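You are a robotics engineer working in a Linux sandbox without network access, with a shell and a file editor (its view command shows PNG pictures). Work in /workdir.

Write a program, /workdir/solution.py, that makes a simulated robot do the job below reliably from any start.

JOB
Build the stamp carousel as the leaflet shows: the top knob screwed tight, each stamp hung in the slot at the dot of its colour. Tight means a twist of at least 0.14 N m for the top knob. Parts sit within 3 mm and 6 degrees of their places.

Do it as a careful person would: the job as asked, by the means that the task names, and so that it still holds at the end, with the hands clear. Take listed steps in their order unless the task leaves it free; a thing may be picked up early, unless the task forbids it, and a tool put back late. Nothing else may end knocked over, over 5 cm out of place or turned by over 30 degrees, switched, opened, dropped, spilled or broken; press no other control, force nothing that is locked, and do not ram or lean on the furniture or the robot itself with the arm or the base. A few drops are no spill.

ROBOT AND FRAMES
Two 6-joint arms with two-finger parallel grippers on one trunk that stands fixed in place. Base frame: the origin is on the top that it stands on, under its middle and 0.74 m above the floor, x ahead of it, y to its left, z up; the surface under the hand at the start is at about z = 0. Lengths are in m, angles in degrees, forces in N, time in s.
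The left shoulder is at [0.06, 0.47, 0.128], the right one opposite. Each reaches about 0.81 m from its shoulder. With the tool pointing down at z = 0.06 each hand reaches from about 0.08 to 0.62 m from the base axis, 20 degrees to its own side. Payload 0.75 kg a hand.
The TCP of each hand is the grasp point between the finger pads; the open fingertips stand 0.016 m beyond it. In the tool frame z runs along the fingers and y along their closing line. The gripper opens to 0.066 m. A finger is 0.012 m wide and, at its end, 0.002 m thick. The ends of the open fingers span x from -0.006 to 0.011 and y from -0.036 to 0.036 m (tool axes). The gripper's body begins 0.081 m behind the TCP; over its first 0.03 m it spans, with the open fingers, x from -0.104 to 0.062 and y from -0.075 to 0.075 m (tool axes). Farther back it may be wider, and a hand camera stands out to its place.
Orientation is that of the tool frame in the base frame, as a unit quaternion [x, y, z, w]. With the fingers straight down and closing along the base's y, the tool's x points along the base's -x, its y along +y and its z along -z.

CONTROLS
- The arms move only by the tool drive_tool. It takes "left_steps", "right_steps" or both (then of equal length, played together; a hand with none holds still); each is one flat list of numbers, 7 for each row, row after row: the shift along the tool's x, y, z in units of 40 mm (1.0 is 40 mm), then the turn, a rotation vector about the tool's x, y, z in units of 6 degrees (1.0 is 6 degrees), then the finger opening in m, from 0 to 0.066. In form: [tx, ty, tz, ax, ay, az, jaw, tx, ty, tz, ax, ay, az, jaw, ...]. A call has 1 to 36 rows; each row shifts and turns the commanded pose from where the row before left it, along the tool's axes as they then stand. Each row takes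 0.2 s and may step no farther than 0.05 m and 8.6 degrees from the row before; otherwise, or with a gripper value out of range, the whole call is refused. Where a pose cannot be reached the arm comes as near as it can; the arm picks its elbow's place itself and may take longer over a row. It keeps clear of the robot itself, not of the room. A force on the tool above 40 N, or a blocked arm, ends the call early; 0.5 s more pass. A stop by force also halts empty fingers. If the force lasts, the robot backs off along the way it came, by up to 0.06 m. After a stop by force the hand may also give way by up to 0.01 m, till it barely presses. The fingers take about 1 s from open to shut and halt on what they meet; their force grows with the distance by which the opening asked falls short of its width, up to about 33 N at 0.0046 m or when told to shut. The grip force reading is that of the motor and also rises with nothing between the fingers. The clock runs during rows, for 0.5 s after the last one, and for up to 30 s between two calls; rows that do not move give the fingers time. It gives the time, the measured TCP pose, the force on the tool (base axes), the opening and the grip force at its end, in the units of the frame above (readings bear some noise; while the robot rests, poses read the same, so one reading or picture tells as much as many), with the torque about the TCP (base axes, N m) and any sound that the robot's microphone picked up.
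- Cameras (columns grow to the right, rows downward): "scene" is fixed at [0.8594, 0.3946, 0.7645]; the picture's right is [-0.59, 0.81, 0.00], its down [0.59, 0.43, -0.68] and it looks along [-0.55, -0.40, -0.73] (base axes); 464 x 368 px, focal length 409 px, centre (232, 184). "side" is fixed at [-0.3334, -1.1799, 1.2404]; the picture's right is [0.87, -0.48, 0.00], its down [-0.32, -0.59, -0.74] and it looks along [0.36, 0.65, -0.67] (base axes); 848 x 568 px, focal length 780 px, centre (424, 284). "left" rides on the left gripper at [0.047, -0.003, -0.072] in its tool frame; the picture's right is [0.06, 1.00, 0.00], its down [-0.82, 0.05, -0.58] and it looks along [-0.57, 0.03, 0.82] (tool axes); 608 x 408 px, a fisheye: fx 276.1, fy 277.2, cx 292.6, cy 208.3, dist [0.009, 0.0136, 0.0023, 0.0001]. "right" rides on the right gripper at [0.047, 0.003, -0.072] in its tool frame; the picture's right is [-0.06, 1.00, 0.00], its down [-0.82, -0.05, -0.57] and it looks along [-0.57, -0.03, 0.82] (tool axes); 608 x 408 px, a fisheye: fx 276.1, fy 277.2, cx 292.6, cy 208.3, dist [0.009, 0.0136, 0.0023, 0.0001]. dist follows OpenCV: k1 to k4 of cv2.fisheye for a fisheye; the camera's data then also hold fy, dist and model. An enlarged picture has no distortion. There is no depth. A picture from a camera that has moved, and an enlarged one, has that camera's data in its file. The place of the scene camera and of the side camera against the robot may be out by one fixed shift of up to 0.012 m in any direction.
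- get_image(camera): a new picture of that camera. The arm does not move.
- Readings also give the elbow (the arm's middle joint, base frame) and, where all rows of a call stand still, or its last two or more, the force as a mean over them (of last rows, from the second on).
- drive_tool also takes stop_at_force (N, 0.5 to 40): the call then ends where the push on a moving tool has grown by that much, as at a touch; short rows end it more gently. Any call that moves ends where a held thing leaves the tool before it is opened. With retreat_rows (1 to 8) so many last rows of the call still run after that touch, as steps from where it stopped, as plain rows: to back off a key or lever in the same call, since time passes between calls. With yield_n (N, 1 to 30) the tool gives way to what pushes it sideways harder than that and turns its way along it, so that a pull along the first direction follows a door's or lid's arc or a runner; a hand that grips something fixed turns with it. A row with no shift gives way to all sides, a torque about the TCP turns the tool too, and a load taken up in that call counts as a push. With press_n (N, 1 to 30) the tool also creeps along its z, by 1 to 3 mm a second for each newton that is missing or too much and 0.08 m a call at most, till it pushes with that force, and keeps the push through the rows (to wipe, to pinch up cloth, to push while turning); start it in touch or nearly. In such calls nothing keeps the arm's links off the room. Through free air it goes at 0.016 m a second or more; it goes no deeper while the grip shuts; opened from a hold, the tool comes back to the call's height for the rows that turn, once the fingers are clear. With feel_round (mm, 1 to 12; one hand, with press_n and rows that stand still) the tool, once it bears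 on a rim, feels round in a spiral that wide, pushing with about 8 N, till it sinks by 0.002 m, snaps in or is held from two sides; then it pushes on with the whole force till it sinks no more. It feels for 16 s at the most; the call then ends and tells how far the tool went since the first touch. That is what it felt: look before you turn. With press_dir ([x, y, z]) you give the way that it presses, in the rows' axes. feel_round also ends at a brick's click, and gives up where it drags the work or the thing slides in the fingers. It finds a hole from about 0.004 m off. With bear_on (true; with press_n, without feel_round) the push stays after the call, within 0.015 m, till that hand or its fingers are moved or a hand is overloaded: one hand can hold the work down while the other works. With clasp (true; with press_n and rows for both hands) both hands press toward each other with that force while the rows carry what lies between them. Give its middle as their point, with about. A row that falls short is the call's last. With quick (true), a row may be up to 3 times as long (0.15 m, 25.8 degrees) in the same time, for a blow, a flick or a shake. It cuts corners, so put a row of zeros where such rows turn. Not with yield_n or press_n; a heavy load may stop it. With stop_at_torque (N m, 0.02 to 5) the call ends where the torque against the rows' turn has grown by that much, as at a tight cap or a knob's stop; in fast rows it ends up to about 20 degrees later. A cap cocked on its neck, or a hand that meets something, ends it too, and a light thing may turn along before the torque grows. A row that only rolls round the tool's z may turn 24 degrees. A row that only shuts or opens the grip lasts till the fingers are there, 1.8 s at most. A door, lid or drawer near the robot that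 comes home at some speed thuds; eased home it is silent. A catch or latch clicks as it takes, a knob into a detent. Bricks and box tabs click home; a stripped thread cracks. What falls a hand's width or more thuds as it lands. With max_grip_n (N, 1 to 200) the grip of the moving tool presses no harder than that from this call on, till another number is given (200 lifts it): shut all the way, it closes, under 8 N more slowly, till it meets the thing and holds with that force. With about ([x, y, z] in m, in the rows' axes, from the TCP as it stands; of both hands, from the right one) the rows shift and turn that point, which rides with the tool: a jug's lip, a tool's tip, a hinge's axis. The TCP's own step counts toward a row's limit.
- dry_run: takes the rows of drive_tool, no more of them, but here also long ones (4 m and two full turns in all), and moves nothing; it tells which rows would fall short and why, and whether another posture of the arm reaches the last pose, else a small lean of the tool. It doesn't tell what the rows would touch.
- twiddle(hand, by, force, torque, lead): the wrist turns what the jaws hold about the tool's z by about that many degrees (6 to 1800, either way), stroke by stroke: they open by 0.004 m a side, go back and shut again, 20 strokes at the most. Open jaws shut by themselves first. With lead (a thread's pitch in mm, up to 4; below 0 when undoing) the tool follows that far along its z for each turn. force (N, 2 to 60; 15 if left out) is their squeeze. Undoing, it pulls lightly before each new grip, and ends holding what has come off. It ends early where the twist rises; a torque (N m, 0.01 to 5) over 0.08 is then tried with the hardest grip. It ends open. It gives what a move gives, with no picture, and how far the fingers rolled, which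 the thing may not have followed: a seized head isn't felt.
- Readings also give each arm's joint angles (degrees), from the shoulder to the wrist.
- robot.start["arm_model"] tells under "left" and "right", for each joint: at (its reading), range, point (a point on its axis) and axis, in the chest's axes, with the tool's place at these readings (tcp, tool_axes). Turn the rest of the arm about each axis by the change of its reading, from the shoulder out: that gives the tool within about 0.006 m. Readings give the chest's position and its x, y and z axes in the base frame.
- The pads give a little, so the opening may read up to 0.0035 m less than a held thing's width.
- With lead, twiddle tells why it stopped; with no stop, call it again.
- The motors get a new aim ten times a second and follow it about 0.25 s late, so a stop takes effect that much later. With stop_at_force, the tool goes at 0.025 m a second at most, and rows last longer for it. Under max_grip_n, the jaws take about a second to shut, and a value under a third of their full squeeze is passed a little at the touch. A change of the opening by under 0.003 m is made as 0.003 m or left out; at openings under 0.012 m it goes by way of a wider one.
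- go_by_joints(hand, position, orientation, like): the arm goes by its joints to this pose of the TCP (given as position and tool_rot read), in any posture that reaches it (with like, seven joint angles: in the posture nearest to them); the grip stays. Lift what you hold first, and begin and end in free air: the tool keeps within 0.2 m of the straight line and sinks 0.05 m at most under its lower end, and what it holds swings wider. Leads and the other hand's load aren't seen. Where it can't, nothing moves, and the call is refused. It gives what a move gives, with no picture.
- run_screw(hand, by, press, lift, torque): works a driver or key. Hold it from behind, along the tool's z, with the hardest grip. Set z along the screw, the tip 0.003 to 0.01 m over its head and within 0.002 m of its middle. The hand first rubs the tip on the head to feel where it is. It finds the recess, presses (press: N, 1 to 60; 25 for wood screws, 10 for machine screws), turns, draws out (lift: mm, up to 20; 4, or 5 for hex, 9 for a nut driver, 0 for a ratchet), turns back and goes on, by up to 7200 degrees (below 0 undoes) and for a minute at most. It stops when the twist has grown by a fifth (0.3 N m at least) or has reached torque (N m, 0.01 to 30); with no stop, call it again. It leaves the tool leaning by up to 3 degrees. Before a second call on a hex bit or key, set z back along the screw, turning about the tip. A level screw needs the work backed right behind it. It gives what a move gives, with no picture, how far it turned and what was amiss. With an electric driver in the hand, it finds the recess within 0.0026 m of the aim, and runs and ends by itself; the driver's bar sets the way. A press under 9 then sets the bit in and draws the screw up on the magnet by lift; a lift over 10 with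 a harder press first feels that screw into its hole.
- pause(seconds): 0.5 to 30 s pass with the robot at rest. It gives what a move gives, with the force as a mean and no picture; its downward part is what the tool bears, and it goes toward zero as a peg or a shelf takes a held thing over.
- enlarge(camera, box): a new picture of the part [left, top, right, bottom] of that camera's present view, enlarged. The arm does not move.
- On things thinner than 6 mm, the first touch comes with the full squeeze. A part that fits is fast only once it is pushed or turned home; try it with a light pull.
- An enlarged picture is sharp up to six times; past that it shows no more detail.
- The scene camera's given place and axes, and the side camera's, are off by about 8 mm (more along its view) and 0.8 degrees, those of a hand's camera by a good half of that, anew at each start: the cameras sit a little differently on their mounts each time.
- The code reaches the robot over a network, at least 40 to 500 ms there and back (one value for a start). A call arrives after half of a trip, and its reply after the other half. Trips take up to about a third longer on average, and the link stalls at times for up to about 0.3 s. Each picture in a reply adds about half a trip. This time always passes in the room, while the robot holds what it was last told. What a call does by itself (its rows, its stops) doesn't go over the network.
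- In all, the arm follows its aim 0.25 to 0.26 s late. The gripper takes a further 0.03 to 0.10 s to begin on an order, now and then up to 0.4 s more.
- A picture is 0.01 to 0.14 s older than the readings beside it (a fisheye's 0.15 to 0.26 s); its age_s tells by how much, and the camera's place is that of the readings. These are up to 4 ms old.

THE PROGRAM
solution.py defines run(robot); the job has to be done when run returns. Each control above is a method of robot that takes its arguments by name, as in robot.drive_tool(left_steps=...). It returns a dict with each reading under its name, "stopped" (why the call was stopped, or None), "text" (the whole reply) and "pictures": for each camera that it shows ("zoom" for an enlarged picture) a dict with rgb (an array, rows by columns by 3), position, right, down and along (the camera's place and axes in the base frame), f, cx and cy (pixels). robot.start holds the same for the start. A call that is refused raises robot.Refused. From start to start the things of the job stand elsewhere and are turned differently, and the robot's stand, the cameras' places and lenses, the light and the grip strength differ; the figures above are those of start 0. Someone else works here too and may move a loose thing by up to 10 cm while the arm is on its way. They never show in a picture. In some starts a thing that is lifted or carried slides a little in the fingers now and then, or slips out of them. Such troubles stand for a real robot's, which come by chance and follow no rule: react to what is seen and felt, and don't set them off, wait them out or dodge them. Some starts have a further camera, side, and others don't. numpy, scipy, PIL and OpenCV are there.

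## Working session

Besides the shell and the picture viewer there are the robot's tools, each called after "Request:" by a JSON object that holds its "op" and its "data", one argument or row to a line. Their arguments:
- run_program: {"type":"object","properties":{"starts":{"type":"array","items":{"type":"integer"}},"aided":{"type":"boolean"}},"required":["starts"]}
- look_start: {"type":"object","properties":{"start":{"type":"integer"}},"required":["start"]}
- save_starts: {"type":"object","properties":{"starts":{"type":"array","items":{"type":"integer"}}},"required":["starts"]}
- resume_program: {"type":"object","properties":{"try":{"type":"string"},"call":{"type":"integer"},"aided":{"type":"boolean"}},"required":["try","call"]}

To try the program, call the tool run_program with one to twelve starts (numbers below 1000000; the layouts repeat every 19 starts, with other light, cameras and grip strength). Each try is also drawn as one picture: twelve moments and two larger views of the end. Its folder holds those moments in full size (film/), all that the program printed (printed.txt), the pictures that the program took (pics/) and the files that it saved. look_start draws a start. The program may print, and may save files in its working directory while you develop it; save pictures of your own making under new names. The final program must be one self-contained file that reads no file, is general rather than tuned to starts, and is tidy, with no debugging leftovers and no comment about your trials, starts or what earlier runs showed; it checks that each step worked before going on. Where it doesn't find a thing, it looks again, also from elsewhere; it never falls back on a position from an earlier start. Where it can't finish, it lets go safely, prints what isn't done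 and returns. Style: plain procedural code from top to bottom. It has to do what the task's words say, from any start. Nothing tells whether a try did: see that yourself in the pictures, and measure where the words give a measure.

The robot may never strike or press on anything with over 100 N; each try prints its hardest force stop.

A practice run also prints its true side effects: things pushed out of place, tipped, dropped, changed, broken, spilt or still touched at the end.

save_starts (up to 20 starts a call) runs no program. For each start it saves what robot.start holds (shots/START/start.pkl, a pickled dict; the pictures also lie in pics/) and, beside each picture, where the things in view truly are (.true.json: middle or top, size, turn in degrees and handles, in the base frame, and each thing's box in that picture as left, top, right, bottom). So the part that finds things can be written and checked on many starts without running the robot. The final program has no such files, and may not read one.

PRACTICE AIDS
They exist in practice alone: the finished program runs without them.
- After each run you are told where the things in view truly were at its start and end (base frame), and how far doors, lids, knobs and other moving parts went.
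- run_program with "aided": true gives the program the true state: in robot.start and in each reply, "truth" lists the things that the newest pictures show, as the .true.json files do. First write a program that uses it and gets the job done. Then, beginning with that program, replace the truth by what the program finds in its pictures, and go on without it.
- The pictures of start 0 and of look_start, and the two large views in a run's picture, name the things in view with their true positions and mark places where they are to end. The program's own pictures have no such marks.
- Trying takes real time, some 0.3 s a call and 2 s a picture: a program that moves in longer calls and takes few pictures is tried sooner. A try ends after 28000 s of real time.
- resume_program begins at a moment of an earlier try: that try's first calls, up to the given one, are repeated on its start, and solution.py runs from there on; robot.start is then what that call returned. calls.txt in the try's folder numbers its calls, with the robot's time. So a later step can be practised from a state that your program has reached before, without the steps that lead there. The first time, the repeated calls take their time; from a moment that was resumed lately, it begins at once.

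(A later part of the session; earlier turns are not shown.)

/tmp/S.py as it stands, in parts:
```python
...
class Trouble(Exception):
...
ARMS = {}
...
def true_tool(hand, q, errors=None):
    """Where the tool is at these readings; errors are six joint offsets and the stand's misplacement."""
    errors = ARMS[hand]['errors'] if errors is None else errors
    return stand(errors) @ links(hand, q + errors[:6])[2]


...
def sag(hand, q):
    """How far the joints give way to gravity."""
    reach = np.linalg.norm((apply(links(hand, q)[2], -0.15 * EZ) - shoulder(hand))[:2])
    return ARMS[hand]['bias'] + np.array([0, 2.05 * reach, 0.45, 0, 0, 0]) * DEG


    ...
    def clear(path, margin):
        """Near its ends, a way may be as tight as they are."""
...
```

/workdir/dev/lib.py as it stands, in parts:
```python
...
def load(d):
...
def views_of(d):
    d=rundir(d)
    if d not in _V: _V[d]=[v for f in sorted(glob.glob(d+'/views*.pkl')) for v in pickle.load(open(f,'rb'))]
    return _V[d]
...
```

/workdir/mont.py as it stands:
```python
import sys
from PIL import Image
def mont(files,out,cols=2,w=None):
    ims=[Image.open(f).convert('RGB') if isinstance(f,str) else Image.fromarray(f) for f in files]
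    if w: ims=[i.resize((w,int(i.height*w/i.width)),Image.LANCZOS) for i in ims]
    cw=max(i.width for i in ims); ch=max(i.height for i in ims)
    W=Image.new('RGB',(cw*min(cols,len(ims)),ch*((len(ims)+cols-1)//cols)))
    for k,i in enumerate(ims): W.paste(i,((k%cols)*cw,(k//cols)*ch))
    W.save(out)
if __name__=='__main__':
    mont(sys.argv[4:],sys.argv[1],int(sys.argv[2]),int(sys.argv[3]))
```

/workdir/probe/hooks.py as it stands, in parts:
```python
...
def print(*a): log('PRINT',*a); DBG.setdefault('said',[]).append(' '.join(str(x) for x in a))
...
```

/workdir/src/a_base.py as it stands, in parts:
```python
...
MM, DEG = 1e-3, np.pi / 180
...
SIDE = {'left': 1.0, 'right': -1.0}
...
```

```bash
cd /workdir && cat kin.py; cat mk.py; cat probe/hooks.py probe/p4.py; cat dev/ed.py; cat t69.py
```

```text
"""kin.py layouts seed [v]: runs the job on a fake robot with stubbed vision"""
import os; os.environ['OMP_NUM_THREADS']='1'; os.environ['OPENBLAS_NUM_THREADS']='1'
from dev.lib import *
import S,traceback
V=len(sys.argv)>3
class Fake:
    class Refused(Exception): pass
    def __init__(s): s.t=0; s.n=0
    def reply(s,h,q,stopped=None):
        a=ARMS[h]; T=links(h,q)[2]; s.n+=1
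        w=a['jaw'] if a['jaw'] else 2*GRIPS[a['part']][1]-.0025
        return {'stopped':stopped,h+'_position':T[:3,3],h+'_tool_rot':Rotation.from_matrix(T[:3,:3]).as_quat(),h+'_joint angles':np.insert(q/DEG,2,0),h+'_gripper_width':w,h+'_torque':[0,0,.3],h+'_wrist_force':[0,0,0]}
    def drive_tool(s,left_steps=None,right_steps=None,**o):
        h='left' if left_steps else 'right'; rows=np.reshape(left_steps or right_steps,(-1,7)); assert len(rows)<=36; s.t+=.2*len(rows)+.7
        for r in rows:
            assert np.linalg.norm(r[:3])*.04<=.05 and (np.linalg.norm(r[3:6])*6<=8.6 or not r[:5].any() and abs(r[5])<=4),r
            s.aim[h]=s.aim[h]@nudge(np.eye(4),np.r_[r[:3]*.04,r[3:6]*6*DEG])
        stop=None
        if 'stop_at_torque' in o:
            WORLD['knob'][2,3]-=.001
            if WORLD['knob'][2,3]<.1555: stop='torque'
        return s.land(h,stop)
    def land(s,h,stop=None):
        o=ideal_joints(h,s.aim[h]); q=o+sag(h,o)-ARMS[h]['bias']; q=np.clip(s.q[h],q-FRICTION_LAG,q+FRICTION_LAG)+rng.normal(size=6)*.05*DEG; s.q[h]=q
        return s.reply(h,q,stop)
    def go_by_joints(s,hand,position,orientation,like): s.aim[hand]=pose(position,Rotation.from_quat(orientation).as_matrix()); return s.land(hand)
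said=[]; S.ATTEMPTS=2
def wrap(n,f):
    o=getattr(S,n)
    def g(*a,**k): r=o(*a,**k); f(r,*a); return r
    setattr(S,n,g)
def jig(f,t,r): return nudge(f,np.r_[rng.normal(size=3)*t*MM,rng.normal(size=3)*r*DEG])
S.look=lambda robot,hand: dict(hand=hand,camera=tool_now(hand)); S.look_closely=lambda robot,hand,*a: dict(hand=hand,camera=tool_now(hand))
S.without=lambda v,n: v; S.fit=lambda name,g,*a: jig(g,.15,.1); S.edge_support=lambda *a:(.9,1); S.quality=lambda *a:.9; S.evidence=lambda *a:1
S.fit_plate=lambda g,v: g; S.refine=lambda n,g,*a:(.9,jig(g,.15,0)); S.seen_on_carousel=lambda n,v: place_of(n)@turn(EZ*rng.uniform(0,7)*(n=='plate')); S.review=lambda v,n: n in WORLD; S.recognised=lambda *a: True
S.print=lambda *a: said.append('!'+' '.join(map(str,a)).replace('Trying again: ',''))
def carry(r,name):
    (h,part,lean),tool,rest=r
    said.append(f"{name}:{h[0]}{lean/DEG:.0f}"+'N'*(part=='neck')+('' if rest is None else '>%s%d,%d'%('U' if rest[2,2]>.5 else 'L',rest[0,3]*100,rest[1,3]*100)))
wrap('next_carry',carry)
def grabbed(r,robot,name,grip,tool): a=ARMS[grip[0]]; a['held']=nudge(a['held'],np.r_[rng.normal(size=3)*[.7,0,.7]*MM,0,rng.normal()*.3*DEG,0])
wrap('grasp',grabbed)
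def tight(r,*a): WORLD['plate']=WORLD['plate']@turn(-EZ*rng.uniform(0,40)*DEG)
wrap('tighten',tight)
def why(robot,hand,goal):
    p=route(hand,goal)
    if p is None:
        q=joints_for(hand,goal); sp=carried_spheres(hand)
        said.append('!goal %s q%s %s start %s'%((goal[:3,3]/MM).round(),None if q is None else (q/DEG).round(),None if q is None else {n:round(float(g)/MM,1) for n in ['']+list(WORLD) for g in [room(hand,q,sp,[n] if n else [])] if g<.009 and (not n or g<room(hand,q,sp,[]))},(ARMS[hand]['q']/DEG).round()))
        pickle.dump((ARMS,WORLD,FITTED,SLOTS,hand,goal),open('/tmp/fail.pkl','wb'))
    run_path(robot,hand,p,True)
S.travel=why
wrap('enter_slot',lambda r,robot,h,slot: V and said.append('@%.0f'%(np.arctan2(*place_of(slot)[1::-1,0])/DEG)))
wrap('turn_plate',lambda r,robot,h,a: V and said.append('%+.0f'%(a/DEG)))
W=pickle.load(open('worlds.pkl','rb'))
def setup(k,seed):
    global rng
    rng=np.random.default_rng([k,seed]); WORLD.clear(); WORLD.update({n:settled(n,f) if n in STACK+STAMPS else f.copy() for n,f in W[k].items()}); FITTED.clear(); said.clear(); SLOTS.update({n:(-j+3)%8 for j,n in enumerate(STAMPS)})
    r=Fake(); r.aim={}; r.q={}
    for h in SIDE:
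        ARMS[h]=dict(errors=rng.normal(size=12)*ARM_SPREAD[:12]*.8,bias=np.zeros(6),jaw=OPEN,load=None,way_out=None,busy=False,width=OPEN,mount=np.eye(4))
        q=joints_for(h,lookout(h,.27,.43,.31,-20,0)); ARMS[h]['q']=r.q[h]=q; synchronise(r,h)
    return r
if __name__=='__main__':
  for k in (sorted(W) if sys.argv[1]=='all' else sorted(W)[int(sys.argv[1][1])::2] if sys.argv[1][0]=='h' else map(int,sys.argv[1].split(','))):
    for seed in map(int,sys.argv[2].split(',')):
        r=setup(k,seed); t0=time.time(); S.raise_hands=S.survey=lambda robot: None
        try: S.run(r)
        except Exception: said.append('!'+traceback.format_exc()[-500:])
        out=[s for s in said if V or s[0]=='!' or '>' in s]; out=[s for i,s in enumerate(out) if V or s not in out[:i]]
        print(k,seed,'t=%d calls=%d cpu=%d'%(r.t,r.n,time.time()-t0),WORLD['foot'][:2,3]*100,' '.join(out)[:900],flush=True)
"""mk.py probe [run_dir call]: builds solution.py from src + hooks + probe, with the saved state for a resume"""
import sys,glob,pickle,base64
s=''.join(open(f).read() for f in sorted(glob.glob('src/*.py')))+open('probe/hooks.py').read()
blob=None
if len(sys.argv)>2:
    st=pickle.load(open(f'runs/{sys.argv[2]}/states.pkl','rb')); n=int(sys.argv[3])
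    if n in st: state=st[n]
    else:
        r=[v for v in (v for f in glob.glob(f'runs/{sys.argv[2]}/views*.pkl') for v in pickle.load(open(f,'rb'))) if v['call']==n][0]
        arms=dict(st[max(k for k in st if k<=n)][0]); arms.update(r.get('arms',{})); arms[r['hand']]=r['arm']; state=arms,r['world'],r['fitted'],r['slots']
    blob=(base64.b64encode(pickle.dumps(state)).decode(),n)
s+=f'RESUME={blob!r}\n'+open(f'probe/{sys.argv[1]}.py').read()
open('solution.py','w').write(s); compile(s,'solution.py','exec')


import pickle, time, traceback
DBG=dict(views=[],n=0,truth=None,verbose=True,states={})
_mv=make_view
def make_view(hand,picture):
    v=_mv(hand,picture); a=ARMS[hand]; DBG['view']=v
    DBG['views'].append(dict(hand=hand,pic=dict(picture,rgb=cv2.imencode('.jpg',picture['rgb'],[cv2.IMWRITE_JPEG_QUALITY,96,cv2.IMWRITE_JPEG_SAMPLING_FACTOR,cv2.IMWRITE_JPEG_SAMPLING_FACTOR_444])[1]),arm={k:(x.copy() if hasattr(x,'copy') else x) for k,x in a.items()},arms={h:dict(b) for h,b in ARMS.items()},world=dict(WORLD),fitted=list(FITTED),slots=dict(SLOTS),call=DBG['n'],truth=DBG['truth']))
    return v
class Spy:
    def __init__(s,r): s.r=r; s.start=r.start; s.Refused=r.Refused
    def __getattr__(s,k):
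        def f(**kw):
            DBG['n']+=1; out=getattr(s.r,k)(**kw)
            if 'left_position' in out: DBG['last']=out
            if out.get('truth'): DBG['truth']=out['truth']
            if out.get('stopped'): log('STOPPED',k,out['stopped'][:150])
            if 'feel_round' in kw or k in('twiddle','go_by_joints') and DBG.get('job'):
                log(k,'t=%.0f'%out['clock'],[l for l in out['text'].split('\n') if not l.startswith(('left_','right_','chest','clock','stopped')) and 'joints allow' not in l],force(kw.get('hand') or ('left' if 'left_steps' in kw else 'right')))
            for l in out['text'].split('\n'):
                head=''.join(c for c in l[:24] if c.isalpha())[:14]
                if any(w in l.lower() for w in ('sound','heard','thud','crack','click','microphone')): log('SOUND',l[:120])
                elif head not in SEEN and not l.startswith(('left_','right_','chest','clock')): SEEN.add(head); log('TEXT',l[:120])
            return out
        return f
LOG=[]; T0=time.time(); SEEN=set()
def log(*a): LOG.append('%d '%DBG['n']+' '.join(str(x) for x in a))
def mark(tag):
    import copy; DBG['states'][DBG['n']]=copy.deepcopy((ARMS,WORLD,FITTED,SLOTS)); log('=====',tag,'t=%.0f'%DBG.get('last',{}).get('clock',0),'cpu=%.0f wall=%.0f'%(time.process_time(),time.time()-T0))
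def dump():
    [pickle.dump(DBG['views'][k:k+100],open('views%d.pkl'%(k//100),'wb')) for k in range(0,len(DBG['views']),100)]; pickle.dump(DBG['states'],open('states.pkl','wb')); open('log.txt','w').write('\n'.join(LOG)+'\n')
def fmt(v,n=1): return '['+' '.join(f'{x:.{n}f}' for x in v)+']'
def d6(d): return fmt(d[:3]/MM)+fmt(d[3:]/DEG)
def tru(word): return [(t['centre'],t['tilt'],t['yaw']) for t in DBG['truth'] or [] if word in t['name']]
def force(h): r=DBG['last']; return fmt(r[h+'_wrist_force'],0)+f" w{r[h+'_gripper_width']*1e3:.1f} g{r[h+'_finger_force']:.0f}"
def wrap(fname,after=None,before=None):
    orig=globals()[fname]
    def f(*a,**k):
        pre=before(*a,**k) if before else None
        out=orig(*a,**k)
        if after: after(out,pre,*a,**k)
        return out
    globals()[fname]=f
wrap('slide',lambda out,pre,robot,h,goal,*a,**k: log('  slide',h[0],fmt(goal[:3,3]/MM,0),'short',d6(out),force(h)))
wrap('measure_load',lambda out,pre,robot,h: log('  load',ARMS[h]['load'],d6(np.r_[ARMS[h]['held'][:3,3]-pre[:3,3],difference(pre,ARMS[h]['held'])[3:]]),out,'sup %.2f'%edge_support(dict(DBG['view'],camera=ARMS[h]['mount']),ARMS[h]['load'],ARMS[h]['held'])[0]),lambda robot,h: ARMS[h]['held'])
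wrap('edge_support',lambda out,*a,**k: DBG.update(sup=out[0]))
wrap('refine',lambda out,pre,name,guess,views: len(views)==1 and DBG.get('job') and log('  refine',name,'q %.2f'%out[0],fmt((middle(name,out[1])-middle(name,guess))/MM) if kind(name) in SECTIONS else '',fmt(np.cross(guess[:3,2],out[1][:3,2])/DEG)))
wrap('locate_carousel',lambda out,pre,*a: log('  carousel',None if out is None else fmt((out[:3,3]-pre[:3,3])/MM)+' tilt'+fmt(out[:2,2]/DEG)+' yaw %.1f'%(difference(pre,out)[5]/DEG),'sup %.2f'%DBG['sup']),lambda *a: WORLD[base_part()])
wrap('find_rod',lambda out,pre,*a: log('  rod',fmt(out/MM),'moved',fmt((out-pre[:3,3]-EZ*ROD_TIP)/MM),'sup %.2f'%DBG['sup']),lambda *a: WORLD['foot'])
wrap('next_carry',lambda out,pre,name: log(' carry',name,out[0][:2],'lean %.0f'%(out[0][2]/DEG),'from',fmt(middle(name,WORLD[name])/MM,0),fmt(WORLD[name][:3,2],2),'rest',None if out[2] is None else fmt(middle(name,out[2])/MM,0)+fmt(out[2][:3,2],2)))
wrap('survey',lambda out,*a: (DBG.update(job=True),log('survey missing',[n for n in SEARCH_ORDER if n not in WORLD],[int(v) for v in SLOTS.values()])))
def restore(blob,n):
    import base64
    a,w,f,s=pickle.loads(base64.b64decode(blob)); ARMS.update(a); [b.setdefault('support',1) for b in a.values()]; WORLD.update(w); FITTED.extend(f); SLOTS.update(s); DBG.update(n=n,job=True)
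wrap('set_jaw',lambda out,pre,robot,h,o,**k: log('  jaw %.0f'%(o/MM),force(h)))
wrap('roll',lambda out,pre,robot,h,angle,*a,**k: log('  roll %.0f'%(angle/DEG),'q6 %.0f'%(ARMS[h]['q'][5]/DEG),'tz %.2f'%out[h+'_torque'][2],force(h)))
wrap('find_knob',lambda out,pre,*a: log('  knob',fmt(WORLD['knob'][:3,3]/MM),'sup %.2f'%DBG['sup'],tru('knob'),tru('foot')))
def finish(e=None):
    if e is not None: log(repr(e) if isinstance(e,Trouble) else traceback.format_exc()[-900:]); _print(repr(e))
    mark('end'); dump(); _print(' | '.join(DBG.get('said',[]))[:600])
_print=print
def print(*a): log('PRINT',*a); DBG.setdefault('said',[]).append(' '.join(str(x) for x in a))
wrap('carry_out',lambda *a: None,lambda robot,name: mark(name))
wrap('note_part',lambda out,pre,name,views: log('  noted',name,name in FITTED,DBG.get('miss'),'sup %.2f'%DBG['sup']))
wrap('seen_on_carousel',lambda out,pre,name,views: DBG.update(miss=None if out is None else fmt((apply(out,EZ*HEAD_UNDERSIDE*(name in STAMPS))-apply(place_of(name),EZ*HEAD_UNDERSIDE*(name in STAMPS)))@place_of(name)[:3,:3]/MM)))
wrap('review',lambda out,pre,*a: log('  review',out,'missing',[n for n in SEARCH_ORDER if n not in WORLD]))
wrap('next_turn',lambda out,pre,h,name,held,*a: a or log(' turn',name,out[1],'@%.0f'%(np.arctan2(*place_of(out[1])[1::-1,0])/DEG),'%+.0f'%(out[2]/DEG)))
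wrap('look_in_slot',lambda out,pre,robot,h,slot: log('  in slot',fmt((inverse(place_of(slot))@frame_of(ARMS[h]['load'])@pose(EZ*HEAD_UNDERSIDE))[:3,3]/MM-[0,0,44]),'slip',fmt((ARMS[h]['held']-pre)[:3,3]/MM)),lambda robot,h,slot: ARMS[h]['held'])
ATTEMPTS=4
_run=run
def run(robot):
    try: _run(Spy(robot)); finish()
    except Exception as e: finish(e)
def sub(f,a,b):
    f='/workdir/src/'+f; s=open(f).read(); assert s.count(a)==1,(f,a,s.count(a)); open(f,'w').write(s.replace(a,b))
def cut(f,a,b,new):
    f='/workdir/src/'+f; s=open(f).read(); i=s.index(a); j=s.index(b,i+1) if b else len(s); open(f,'w').write(s[:i]+new+s[j:])
"""radial offsets of hung stamps through time (truth), averaged over runs"""
from dev.lib import *
import collections,dev.lib as LB
A=collections.defaultdict(lambda:collections.defaultdict(list))
for d in sys.argv[1:]:
    L={}
    for l in open(rundir(d)+'/log.txt'):
        if l[0].isdigit(): L.setdefault(int(l.split()[0]),[]).append(l)
    seen=collections.Counter()
    for r in views_of(d):
        if 'brown' in r['fitted'] and 'red' not in r['fitted'] and r['pic'].get('model')=='fisheye' and any('carousel' in l for l in L.get(r['call'],[])):
            k=sum(n in r['fitted'] for n in STAMPS); phase='2slot' if any('in slot' in l for l in L[r['call']]) else '1out' if r['arm']['load'] else '3free'
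            seen[k,phase]+=1; key=(k,phase,seen[k,phase])
            T=r['truth']; P=[t for t in T if 'plate' in t['name']]
            if not P: continue
            c=np.array(P[0]['centre']); WORLD.update(r['world']); SLOTS.update(r['slots'])
            for n in STAMPS[:k]:
                for t in T:
                    if t['name']=='round stamp' and np.linalg.norm((t['centre']-c-place_of(n)[:3,0]*.062)[:2])<.03 and phase!='x': A[key][n].append(np.linalg.norm((t['centre']-c)[:2])/MM)
    LB._V.clear()
for key in sorted(A):
    if key[2]<3 and max(map(len,A[key].values()))>3: print(key,' '.join('%s %.1f(%d)'%(n[:2],np.mean(v),len(v)) for n in STAMPS for v in [A[key][n]] if v))
```

```bash
cd /workdir; ls runs/036*; grep -n "" runs/036*84*/log.txt | sed -n 1,110p | cut -c1-220
```

```text
runs/036_start76:
calls.txt
film
film.png
log.txt
pics
printed.txt
solution.py
states.pkl
views0.pkl
views1.pkl

runs/036_start78:
calls.txt
film
film.png
log.txt
pics
printed.txt
solution.py
states.pkl
views0.pkl
views1.pkl
views2.pkl

runs/036_start79:
calls.txt
film
film.png
log.txt
pics
printed.txt
solution.py
states.pkl
views0.pkl
views1.pkl

runs/036_start80:
calls.txt
film
film.png
log.txt
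pics
printed.txt
solution.py
states.pkl
views0.pkl

runs/036_start82:
calls.txt
film
film.png
log.txt
pics
printed.txt
solution.py
states.pkl
views0.pkl
views1.pkl
views2.pkl

runs/036_start83:
calls.txt
film
film.png
log.txt
pics
printed.txt
solution.py
states.pkl
views0.pkl
views1.pkl

runs/036_start84:
calls.txt
film
film.png
log.txt
pics
printed.txt
solution.py
states.pkl
views0.pkl
views1.pkl
views2.pkl

runs/036_start87:
calls.txt
film
film.png
log.txt
pics
printed.txt
solution.py
states.pkl
views0.pkl
views1.pkl
views2.pkl

runs/036_start89:
calls.txt
film
film.png
log.txt
pics
printed.txt
solution.py
states.pkl
views0.pkl
views1.pkl

runs/036_start92:
calls.txt
film
film.png
log.txt
pics
printed.txt
solution.py
states.pkl
views0.pkl
views1.pkl
views2.pkl
1:1 TEXT left joints allow a turn about the tool's z of: [230.0, -110.0]
2:3 TEXT right joints allow a turn about the tool's z of: [130.0, -210.0]
3:8 TEXT taken
4:38 survey missing [] [4, 3, 2, 1, 0, 7, 6, 5]
5:38 ===== column t=91 cpu=150 wall=850
6:40   refine foot q 0.81 [-0.4 -0.1 0.2] [-0.1 0.0 0.0]
7:41   slide r [319 -38 127] short [0.4 0.2 1.8][0.1 -0.2 0.1] [2 4 3] w44.0 g0
8:42   refine foot q 0.83 [0.2 0.3 0.2] [-0.1 0.0 0.0]
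9:43   slide r [319 -38 112] short [-0.7 0.2 -1.4][-0.2 0.0 0.2] [0 1 4] w44.0 g0
10:44   slide r [319 -38 104] short [-1.0 0.4 -0.3][-0.0 0.1 0.0] [1 1 3] w44.0 g0
11:45   jaw 0 [-1 -2 2] w7.8 g33
12:46   slide r [319 -38 119] short [1.8 3.7 9.7][1.3 -0.6 0.0] [-4 -9 -16] w7.8 g33
13:47   slide r [237 -36 118] short [-7.0 4.5 14.8][1.9 -0.3 0.8] [9 15 -8] w7.8 g33
14:48   slide r [237 -36 102] short [-7.2 5.0 -0.3][0.9 0.0 0.5] [5 4 6] w7.8 g33
15:49   jaw 44 [-1 -1 -0] w43.7 g0
16:50   slide r [244 -40 163] short [1.5 -1.2 4.0][0.5 -0.4 0.1] [1 2 -5] w43.7 g0
17:51   carousel [-0.1 1.1 0.6] tilt[0.2 0.0] yaw -0.0 sup 0.80
18:51  carry column ('left', 'column') lean -28 from [366 310 38] [-0.00 0.00 1.00] rest None
19:54 TEXT 3.11 times; it has an f, cx and cy of its own
20:54   refine column q 1.00 [0.8 -0.3 0.2] [0.0 -0.0 0.0]
21:55   slide l [359 319 96] short [-0.3 0.2 0.1][0.1 0.1 0.0] [1 1 4] w38.1 g0
22:56   refine column q 0.98 [0.2 0.1 0.2] [-0.0 -0.0 -0.0]
23:57   slide l [364 313 82] short [-0.8 -1.0 0.1][0.0 0.0 -0.3] [0 1 4] w38.1 g0
24:58   slide l [366 310 75] short [-1.2 -0.7 0.7][-0.0 0.0 -0.2] [1 0 4] w38.1 g0
25:59   jaw 0 [-2 0 3] w19.2 g33
26:60   slide l [367 311 98] short [2.3 -0.1 0.6][-0.2 -0.3 0.8] [0 -1 -6] w19.2 g34
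27:61   load column [0.3 0.1 0.1][0.4 -0.1 -0.8] True sup 0.92
28:65   rod [242.6 -45.4 167.0] moved [0.5 0.1 0.3] sup 0.83
29:67   load column [0.1 0.0 -0.3][-0.0 0.0 0.1] True sup 0.85
30:68   slide l [242 -45 239] short [-0.6 0.7 1.0][-0.2 -0.1 -0.0] [5 -13 4] w19.2 g33
31:69   slide l [242 -45 234] short [0.0 -0.6 1.6][0.1 -0.0 0.1] [4 -14 3] w19.2 g33
32:70   slide l [242 -45 234] short [0.1 -1.1 -0.2][0.0 -0.0 0.1] [-4 10 -6] w19.2 g33
33:71   slide l [242 -45 234] short [0.1 -1.1 -0.2][0.0 -0.0 0.1] [-3 11 -6] w19.2 g33
34:72   slide l [242 -45 234] short [0.1 -1.0 -0.9][0.0 -0.0 0.1] [-2 10 -6] w19.2 g33
35:73   slide l [242 -45 224] short [0.0 1.2 -2.3][0.3 0.3 0.1] [2 -3 3] w19.2 g33
36:74   load column [2.2 0.3 -1.3][-0.2 2.8 0.4] True sup 0.86
37:76   load column [0.7 0.1 -0.5][-0.0 0.9 0.1] True sup 0.86
38:77 STOPPED drive_tool stopped in row 10 (left hand): the force on the tool changed by as much as was asked; the commanded pose now lies on the row's line, as far along as t
39:77 TEXT stopped in row 10 (left hand): the force on the tool changed by as much as was asked; the commanded pose now lies on the
40:78   load column [3.0 0.0 -2.2][-0.0 3.7 0.0] True sup 0.87
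41:79 drive_tool t=219 ['the left tool went since the first touch: [-0.0001, 0.0011, -0.0042]'] [-4 13 4] w18.9 g33
42:79 TEXT the left tool went since the first touch: [-0.0001, 0.0011, -0.0042]
43:80 go_by_joints t=220 [] [-2 6 -5] w18.9 g33
44:81   load column [1.0 -0.0 -1.9][0.0 0.9 -0.0] True sup 0.87
45:82 STOPPED drive_tool stopped in row 9 (left hand): the force on the tool changed by as much as was asked; the commanded pose now lies on the row's line, as far along as th
46:83   load column [1.7 0.1 -1.6][-0.0 2.2 0.1] True sup 0.87
47:84 drive_tool t=242 ['the left tool went since the first touch: [0.0007, -0.0013, -0.0041]'] [-4 10 10] w18.9 g33
48:85 go_by_joints t=243 [] [-4 9 -4] w18.9 g33
49:86   load column [1.6 0.0 -2.9][-0.0 1.7 0.0] True sup 0.87
50:87 STOPPED drive_tool stopped in row 9 (left hand): the force on the tool changed by as much as was asked; the commanded pose now lies on the row's line, as far along as th
51:88   load column [1.3 0.0 -1.4][-0.0 2.1 0.0] True sup 0.87
52:89 drive_tool t=264 ['the left tool went since the first touch: [0.0022, -0.0042, -0.0034]'] [-0 3 11] w18.9 g33
53:90 go_by_joints t=265 [] [-3 7 -3] w18.9 g33
54:91   load column [1.9 -0.1 -3.9][0.0 2.7 -0.1] True sup 0.85
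55:92 STOPPED drive_tool stopped in row 9 (left hand): the force on the tool changed by as much as was asked; the commanded pose now lies on the row's line, as far along as th
56:93   load column [1.7 -0.1 -2.5][0.0 3.0 -0.2] True sup 0.84
57:94 drive_tool t=287 ['the left tool went since the first touch: [-0.0008, 0.0014, -0.0066]'] [0 -2 7] w18.9 g33
58:95 go_by_joints t=288 [] [-3 9 -3] w18.9 g33
59:96   load column [-0.2 0.1 -1.4][-0.0 -0.4 0.1] True sup 0.83
60:96 PRINT Trying again: the column sticks on the rod
61:97   slide l [242 -45 251] short [-1.1 -1.4 -1.9][-0.0 0.2 -0.4] [-4 11 -5] w18.9 g33
62:98   load column [-6.4 -0.3 6.8][0.1 -11.3 -0.4] True sup 0.87
63:100   load column [0.0 -0.0 0.0][-0.0 0.1 0.1] True sup 0.88
64:101   slide l [366 -114 63] short [-1.0 0.1 -3.1][0.4 0.2 -0.2] [2 -3 3] w18.9 g34
65:102   slide l [366 -114 58] short [-1.1 0.3 -1.8][0.2 0.3 0.1] [-1 1 2] w18.9 g33
66:103   jaw 38 [-2 7 -0] w37.7 g0
67:104   slide l [354 -81 106] short [0.0 0.5 4.5][-0.1 -0.2 0.2] [8 -12 -1] w37.7 g0
68:119   carousel [1.3 -0.6 -0.6] tilt[-0.1 0.0] yaw -0.0 sup 0.82
69:119   noted column False None sup 0.00
70:119   review True missing []
71:119  carry column ('right', 'column') lean -28 from [366 -110 31] [-0.01 0.00 1.00] rest None
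72:121   refine column q 1.04 [-0.9 0.1 -0.0] [0.2 0.3 -0.0]
73:122   slide r [358 -120 88] short [-1.6 1.1 2.1][0.3 -0.1 0.3] [-4 -5 0] w37.7 g0
74:123   refine column q 1.06 [0.0 0.0 0.2] [-0.0 0.0 0.0]
75:124   slide r [363 -114 74] short [-0.6 1.1 0.3][0.1 -0.0 -0.1] [-4 -4 2] w37.7 g0
76:125   slide r [365 -111 67] short [0.2 0.4 0.3][0.1 0.2 -0.2] [-5 -6 2] w37.7 g0
77:126   jaw 0 [-5 -6 0] w20.0 g33
78:127   slide r [365 -110 92] short [2.3 1.1 3.4][0.4 -0.3 -0.1] [1 1 -7] w20.0 g33
79:128   load column [0.3 0.6 0.1][-0.0 0.1 0.0] True sup 0.97
80:132   rod [243.4 -46.4 168.5] moved [-0.5 -0.4 1.8] sup 0.69
81:134   load column [0.0 0.1 -0.0][-0.0 -0.0 0.0] True sup 0.92
82:135   slide r [244 -46 243] short [-0.5 0.2 1.1][-0.2 -0.0 0.1] [3 10 3] w20.0 g32
83:136   slide r [244 -46 238] short [-0.3 0.6 0.7][-0.1 0.1 -0.0] [-1 -3 -1] w20.0 g33
84:137   slide r [244 -46 228] short [-0.1 -0.0 -0.3][0.0 -0.1 -0.0] [1 1 4] w20.0 g33
85:138   load column [0.0 0.0 0.0][-0.0 0.0 0.0] True sup 0.91
86:140   load column [0.0 0.0 -0.0][-0.0 -0.0 0.0] True sup 0.90
87:142   load column [0.2 0.1 -0.1][-0.1 0.3 0.1] True sup 0.70
88:143   jaw 38 [0 1 3] w37.7 g0
89:144   slide r [231 -71 139] short [1.0 -0.1 -0.1][0.4 -0.0 0.2] [4 8 -1] w37.7 g0
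90:145   carousel [-0.3 1.0 1.3] tilt[0.3 0.1] yaw -0.0 sup 0.64
91:146   noted column True [-0.0 -0.0 1.7] sup 0.80
92:146 ===== bearing t=404 cpu=171 wall=1476
93:146  carry bearing ('left', 'bearing') lean -15 from [372 359 12] [0.11 0.42 0.90] rest None
94:149   refine bearing q 0.96 [0.3 0.2 -0.3] [0.6 -1.2 0.5]
95:150   slide l [374 370 47] short [-0.7 -0.9 -0.5][0.1 0.2 0.1] [2 1 4] w47.7 g0
96:151   refine bearing q 0.96 [0.2 -0.1 0.1] [-0.1 -0.0 0.0]
97:152   slide l [374 367 31] short [-0.9 -0.1 -0.2][-0.1 0.1 -0.0] [1 -0 4] w47.7 g0
98:153   slide l [374 366 24] short [-0.8 0.7 -0.3][-0.1 0.2 -0.1] [2 0 4] w47.7 g0
99:154   jaw 0 [-2 1 3] w28.1 g33
100:155   slide l [375 365 48] short [2.5 0.3 1.5][-0.2 -0.6 0.1] [-0 1 -6] w28.1 g33
101:156   load bearing [0.0 -1.1 -0.3][0.2 -1.1 -0.2] True sup 0.93
102:161   rod [243.8 -45.8 167.0] moved [0.8 -0.3 0.3] sup 0.78
103:163   load bearing [0.0 0.0 -0.1][0.1 0.0 -0.1] True sup 0.91
104:164   slide l [244 -47 193] short [-1.0 1.7 1.7][-0.1 -0.1 0.2] [6 -17 3] w28.1 g33
105:165   slide l [244 -47 188] short [0.1 0.3 0.9][-0.1 -0.0 0.2] [6 -17 3] w28.1 g33
106:166   slide l [244 -47 178] short [0.5 -0.7 -0.0][0.0 0.0 0.0] [4 -14 2] w28.1 g33
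107:167   load bearing [0.0 -0.0 -0.0][0.0 0.0 -0.0] True sup 0.93
108:169   load bearing [-0.0 0.0 0.0][0.0 -0.1 -0.0] True sup 0.86
109:171   load bearing [0.1 -0.0 -0.1][0.0 0.1 -0.0] True sup 0.72
110:172   jaw 48 [-1 3 1] w48.1 g0
```

```bash
cd /workdir && cat dev/lib.py && cat > t71.py <<'E'
from dev.lib import *
for r in views_of('036_start84'):
    if 64<=r['call']<=100:
        ARMS.update(r['arms']); a=r['arm']; h=r['hand']; T=true_tool(h,a['q'],a['errors']); F=T@a['held']
        print(r['call'],(a['q']/DEG).round(1),'tool',(T[:3,3]/MM).round(1),'load(before)',(F[:3,3]/MM).round(1),(F[:2,2]/DEG).round(1),[(t['name'][:12],t['centre'],t['tilt']) for t in r['truth'] if 'column' in t['name'] or 'foot' in t['name']])
E
python t71.py
```

```text
import sys,pickle,glob,time,importlib,types
import numpy as np, cv2
sys.path.insert(0,'/workdir')
from mont import mont
np.set_printoptions(precision=2,suppress=True,linewidth=200)
src=''.join(open(f).read() for f in sorted(glob.glob('/workdir/src/*.py')))
open('/tmp/S.py','w').write(src); sys.path.insert(0,'/tmp')
import S
from S import *
def load(d):
    L=pickle.load(open(d+'/log.pkl','rb')); ARMS.clear(); views=[]; fingers={}; truth={}
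    for l in L:
        h=l['hand']
        if h not in ARMS: ARMS[h]=dict(errors=np.zeros(12),given_mount=l['given'],mount=l['given'],load=None)
        ARMS[h].update(q=l['q'],width=l['w']); v=make_view(h,l['pic']); v['truth']=l['truth']
        for t in l['truth'] or []: truth[t['name']+(str(t['centre']) if t['name']=='round stamp' else '')]=t
        if l['kind']=='fingers': fingers[h]=v
        else: views.append(v)
    return views,fingers,list(truth.values())
def draw(view,items,scale=1,mask=False,gain=1.3):
    im=np.clip(view['rgb']*gain,0,255).astype(np.uint8)
    if mask: im[view['clear']<.5,0]=110
    im=cv2.resize(im,None,fx=scale,fy=scale,interpolation=cv2.INTER_CUBIC)
    for name,frame in items:
        for u in shown_edges(view,name,frame)[1]:
            cv2.circle(im,tuple(int(round(v*16)) for v in (u+.5)*scale-.5),10,(255,0,255),-1,cv2.LINE_AA,4)
    return im
def loadcal(d):
    V,F,T=load(d); C=pickle.load(open(d+'/cal.pkl','rb'))
    for h in SIDE: ARMS[h]['errors'],ARMS[h]['mount']=C[h]
    for v in V: place_camera(v)
    return V,T
def kindof(t): return {'round stamp':'stamp','carousel parts board':'parts board','stamp board':'stamp board'}.get(t['name'],t['name'].split()[-1])
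def trueframe(t):
    k=kindof(t); R=Rotation.from_euler('xz',[t['tilt'],t['yaw']],degrees=True).as_matrix()
    if k in BOARDS or k=='leaflet': return pose((*t['centre'][:2],0))@turn(EZ*(t['yaw']+90)*DEG)
    return pose(t['centre'],R)@pose(-EZ*t['size'][2]/2)
def crop(view,name,frame,half=30,scale=4,plain=False):
    u=np.clip(project(view,middle(name,frame)[None])[0].astype(int),half,np.array(view['rgb'].shape[1::-1])-half)
    return draw(view,[] if plain else [(name,frame)],scale)[(u[1]-half)*scale:(u[1]+half)*scale,(u[0]-half)*scale:(u[0]+half)*scale]
def rundir(d): return [x for x in sorted(glob.glob('/workdir/runs/*')) if d in x][-1]
_V={}
def views_of(d):
    d=rundir(d)
    if d not in _V: _V[d]=[v for f in sorted(glob.glob(d+'/views*.pkl')) for v in pickle.load(open(f,'rb'))]
    return _V[d]
def enter(r):
    ARMS.update({h:dict(a) for h,a in r['arms'].items()}); ARMS[r['hand']]=dict(r['arm']); WORLD.clear(); WORLD.update(r['world']); FITTED[:]=r['fitted']; SLOTS.update(r['slots'])
    v=make_view(r['hand'],dict(r['pic'],rgb=cv2.imdecode(r['pic']['rgb'],1))); v['call']=r['call']; v['truth']=r['truth']; return v
def state(d,call): return enter([v for v in views_of(d) if v['call']<=call][-1])
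def survey_of(d,upto=None):
    """the survey's views with the final calibration, WORLD as after the survey, and the truth"""
    st=pickle.load(open(rundir(d)+'/states.pkl','rb')); n=min(st); rs=[r for r in views_of(d) if r['call']<=n]; T={}
    vs=[enter(r) for r in rs]
    for v in vs:
        for t in v['truth'] or []: T[t['name']+(str(t['centre']) if t['name']=='round stamp' else '')]=t
    a,w,f,s=st[n]; ARMS.update(a); WORLD.clear(); WORLD.update(w); FITTED[:]=f; SLOTS.update(s)
    for v in vs: place_camera(v)
    return vs,list(T.values())
def near_crops(vs,point,items=(),n=4,half=34,scale=4):
    point=np.array(point,float); out=[]
    for v in sorted(vs,key=lambda v:np.linalg.norm(v['camera'][:3,3]-point)):
        u=project(v,point[None])
        if sample(v['clear'],u)[0]>.5 and len(out)<n:
            u=np.clip(u[0].astype(int),half,np.array(v['rgb'].shape[1::-1])-half)
            out.append(draw(v,items,scale)[(u[1]-half)*scale:(u[1]+half)*scale,(u[0]-half)*scale:(u[0]+half)*scale])
    return np.hstack(out+[np.zeros_like(out[0])]*(n-len(out)))
def surveys(sel=None):
    for d in sorted(glob.glob('/workdir/runs/*/views0.pkl')):
        d=d.split('/')[-2]
        if views_of(d)[0]['call']<20 and (not sel or d.split('start')[1] in sel): yield (d,*survey_of(d))
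        _V.clear()
65 [75.5 22.5 59.8 -5.2 70.1  8.8] tool [218.6 -65.7 247.6] load(before) [219.2 -66.3 183.1] [-0.1 -0.1] [('carousel foo', [0.24, -0.044, 0.083], 0), ('chrome colum', [0.217, -0.065, 0.212], 0)]
67 [71.8 19.5 64.6 -3.6 68.2  5.3] tool [244.  -45.  246.5] load(before) [244.7 -45.6 182. ] [-0.2 -0.2] [('carousel foo', [0.24, -0.044, 0.083], 0), ('chrome colum', [0.242, -0.045, 0.211], 0)]
74 [72.  19.  69.4 -3.6 63.5  5.4] tool [242.3 -46.  226.7] load(before) [243.  -46.9 162.4] [-0.3  0.3] [('carousel foo', [0.24, -0.044, 0.083], 0), ('chrome colum', [0.24, -0.045, 0.192], 3)]
76 [71.8 17.3 75.7 -3.1 56.3  5.4] tool [242.6 -45.6 210.4] load(before) [243.1 -46.8 146.2] [0. 0.] [('carousel foo', [0.24, -0.044, 0.083], 0), ('chrome colum', [0.241, -0.045, 0.175], 1)]
78 [71.6 16.9 77.3 -2.7 53.9  5.2] tool [243.4 -46.7 207.8] load(before) [243.8 -48.5 143.6] [0.2 0.4] [('carousel foo', [0.24, -0.044, 0.083], 0), ('chrome colum', [0.241, -0.045, 0.173], 4)]
81 [71.8 16.5 78.8 -3.7 51.9  7. ] tool [244.1 -47.2 205.5] load(before) [243.6 -46.6 141.6] [ 1.1 -2.1] [('carousel foo', [0.241, -0.044, 0.083], 0), ('chrome colum', [0.241, -0.045, 0.172], 3)]
83 [71.8 15.5 80.9 -3.8 48.8  7.2] tool [244.5 -47.4 205.2] load(before) [244.  -47.1 142.2] [ 0.9 -1.2] [('carousel foo', [0.241, -0.044, 0.083], 0), ('chrome colum', [0.241, -0.046, 0.172], 4)]
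86 [71.6 15.2 82.8 -3.  45.5  5.8] tool [245.3 -49.7 200.9] load(before) [244.7 -48.9 138.3] [ 1.  -1.7] [('carousel foo', [0.241, -0.045, 0.084], 0), ('chrome colum', [0.242, -0.047, 0.169], 4)]
88 [71.6 14.6 84.4 -2.9 42.9  5.7] tool [245.7 -50.5 200.7] load(before) [244.6 -48.5 139.4] [ 1.1 -1.8] [('carousel foo', [0.241, -0.045, 0.084], 1), ('chrome colum', [0.242, -0.047, 0.169], 4)]
91 [71.7 15.2 84.9 -3.9 40.2  7. ] tool [248.4 -55.9 197.6] load(before) [247.3 -53.8 136.5] [ 1.2 -2.1] [('carousel foo', [0.243, -0.048, 0.085], 2), ('chrome colum', [0.244, -0.051, 0.167], 5)]
93 [71.7 14.5 86.9 -4.4 36.4  7.5] tool [249.5 -57.8 197.5] load(before) [247.9 -54.3 138. ] [ 1.3 -2.4] [('carousel foo', [0.243, -0.049, 0.086], 3), ('chrome colum', [0.245, -0.053, 0.168], 6)]
96 [71.5 14.3 89.  -3.2 33.9  5.7] tool [248.7 -56.6 190.4] load(before) [246.2 -51.  131.6] [ 2.2 -4.5] [('carousel foo', [0.243, -0.048, 0.086], 2), ('chrome colum', [0.245, -0.051, 0.162], 5)]
98 [71.8 19.3 63.7 -3.6 69.3  5.5] tool [243.3 -43.6 253.2] load(before) [236.3 -23.  199.2] [  6.3 -18.3] [('carousel foo', [0.241, -0.045, 0.083], 0), ('chrome colum', [0.238, -0.035, 0.225], 8)]
100 [62.  43.2 58.4  4.7 42.3 -8.1] tool [ 365.9 -116.4   87.8] load(before) [ 364.5 -112.6   29.5] [0.  0.4] [('carousel foo', [0.241, -0.045, 0.083], 0), ('chrome colum', [0.362, -0.111, 0.058], 0)]
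```

```bash
cd /workdir && cat > t72.py <<'E'
from dev.lib import *
import dev.lib as LB
for d in sorted(glob.glob('runs/036*')):
    d=d.split('/')[-1]
    for h in SIDE:
        X=[]
        for r in views_of(d):
            if r['hand']==h:
                ARMS[h]=r['arm']; a=r['arm']; X.append((a['order']+sag(h,a['q'])-a['bias']-a['q'])/DEG)
        X=np.array(X)
        if len(X)>25:
            print(d,h[0],len(X),' '.join('%5.2f/%5.2f'%tuple(np.percentile(X[:,j],[8,92])) for j in range(6)))
    LB._V.clear()
E
python t72.py
```

```text
036_start76 l 54 -0.20/ 0.21 -1.09/ 0.75 -0.67/ 0.87 -0.30/ 0.31 -0.71/ 0.17 -0.16/ 0.37
036_start76 r 139 -0.20/ 0.23 -1.06/ 0.52 -0.57/ 0.97 -0.03/ 0.47 -0.55/ 0.40 -0.25/ 0.39
036_start78 l 84 -0.20/ 0.33 -1.09/ 0.72 -0.86/ 0.77 -0.19/ 0.36 -0.45/ 0.48 -0.49/ 0.39
036_start78 r 124 -0.29/ 0.46 -0.92/ 0.88 -0.74/ 1.07 -0.27/ 0.16 -0.63/ 0.41 -0.34/ 0.22
036_start79 l 54 -0.17/ 0.20 -1.17/ 0.61 -0.54/ 0.81 -0.34/ 0.28 -0.81/ 0.21 -0.10/ 0.49
036_start79 r 135 -0.27/ 0.18 -0.83/ 0.97 -0.96/ 0.59 -0.21/ 0.21 -0.33/ 0.49 -0.12/ 0.53
036_start80 l 78 -0.33/ 0.25 -0.88/ 0.79 -0.60/ 0.50 -0.37/ 0.20 -0.54/ 0.37 -0.29/ 0.45
036_start82 l 79 -0.22/ 0.16 -1.01/ 0.76 -0.95/ 0.56 -0.32/ 0.25 -0.38/ 0.75 -0.22/ 0.41
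036_start82 r 146 -0.22/ 0.26 -0.79/ 0.69 -0.54/ 0.57 -0.19/ 0.33 -0.35/ 0.37 -0.37/ 0.41
036_start83 l 57 -0.36/ 0.10 -1.05/ 0.84 -0.81/ 0.59 -0.08/ 0.57 -0.55/ 0.39 -0.62/ 0.23
036_start83 r 132 -0.14/ 0.34 -0.99/ 0.61 -0.33/ 0.98 -0.21/ 0.22 -0.72/ 0.21 -0.35/ 0.40
036_start84 l 66 -0.30/ 0.17 -1.00/ 0.98 -0.84/ 0.55 -0.25/ 0.42 -0.50/ 0.30 -0.53/ 0.26
036_start84 r 142 -0.24/ 0.43 -1.19/ 0.66 -0.45/ 0.99 -0.12/ 0.37 -0.62/ 0.35 -0.30/ 0.35
036_start87 l 74 -0.14/ 0.34 -1.00/ 0.77 -0.78/ 0.62 -0.33/ 0.37 -0.65/ 0.40 -0.17/ 0.66
036_start87 r 148 -0.28/ 0.16 -0.66/ 1.10 -0.59/ 0.65 -0.35/ 0.14 -0.53/ 0.19 -0.35/ 0.40
036_start89 l 59 -0.17/ 0.22 -1.16/ 0.62 -0.52/ 0.90 -0.36/ 0.31 -0.74/ 0.21 -0.15/ 0.58
036_start89 r 128 -0.42/ 0.36 -1.04/ 0.69 -0.54/ 0.89 -0.07/ 0.38 -0.44/ 0.28 -0.36/ 0.24
036_start92 l 72 -0.20/ 0.21 -1.04/ 0.73 -0.59/ 0.64 -0.29/ 0.30 -0.38/ 0.31 -0.37/ 0.43
036_start92 r 135 -0.24/ 0.21 -1.05/ 0.75 -0.50/ 0.83 -0.13/ 0.27 -0.39/ 0.37 -0.23/ 0.33
```

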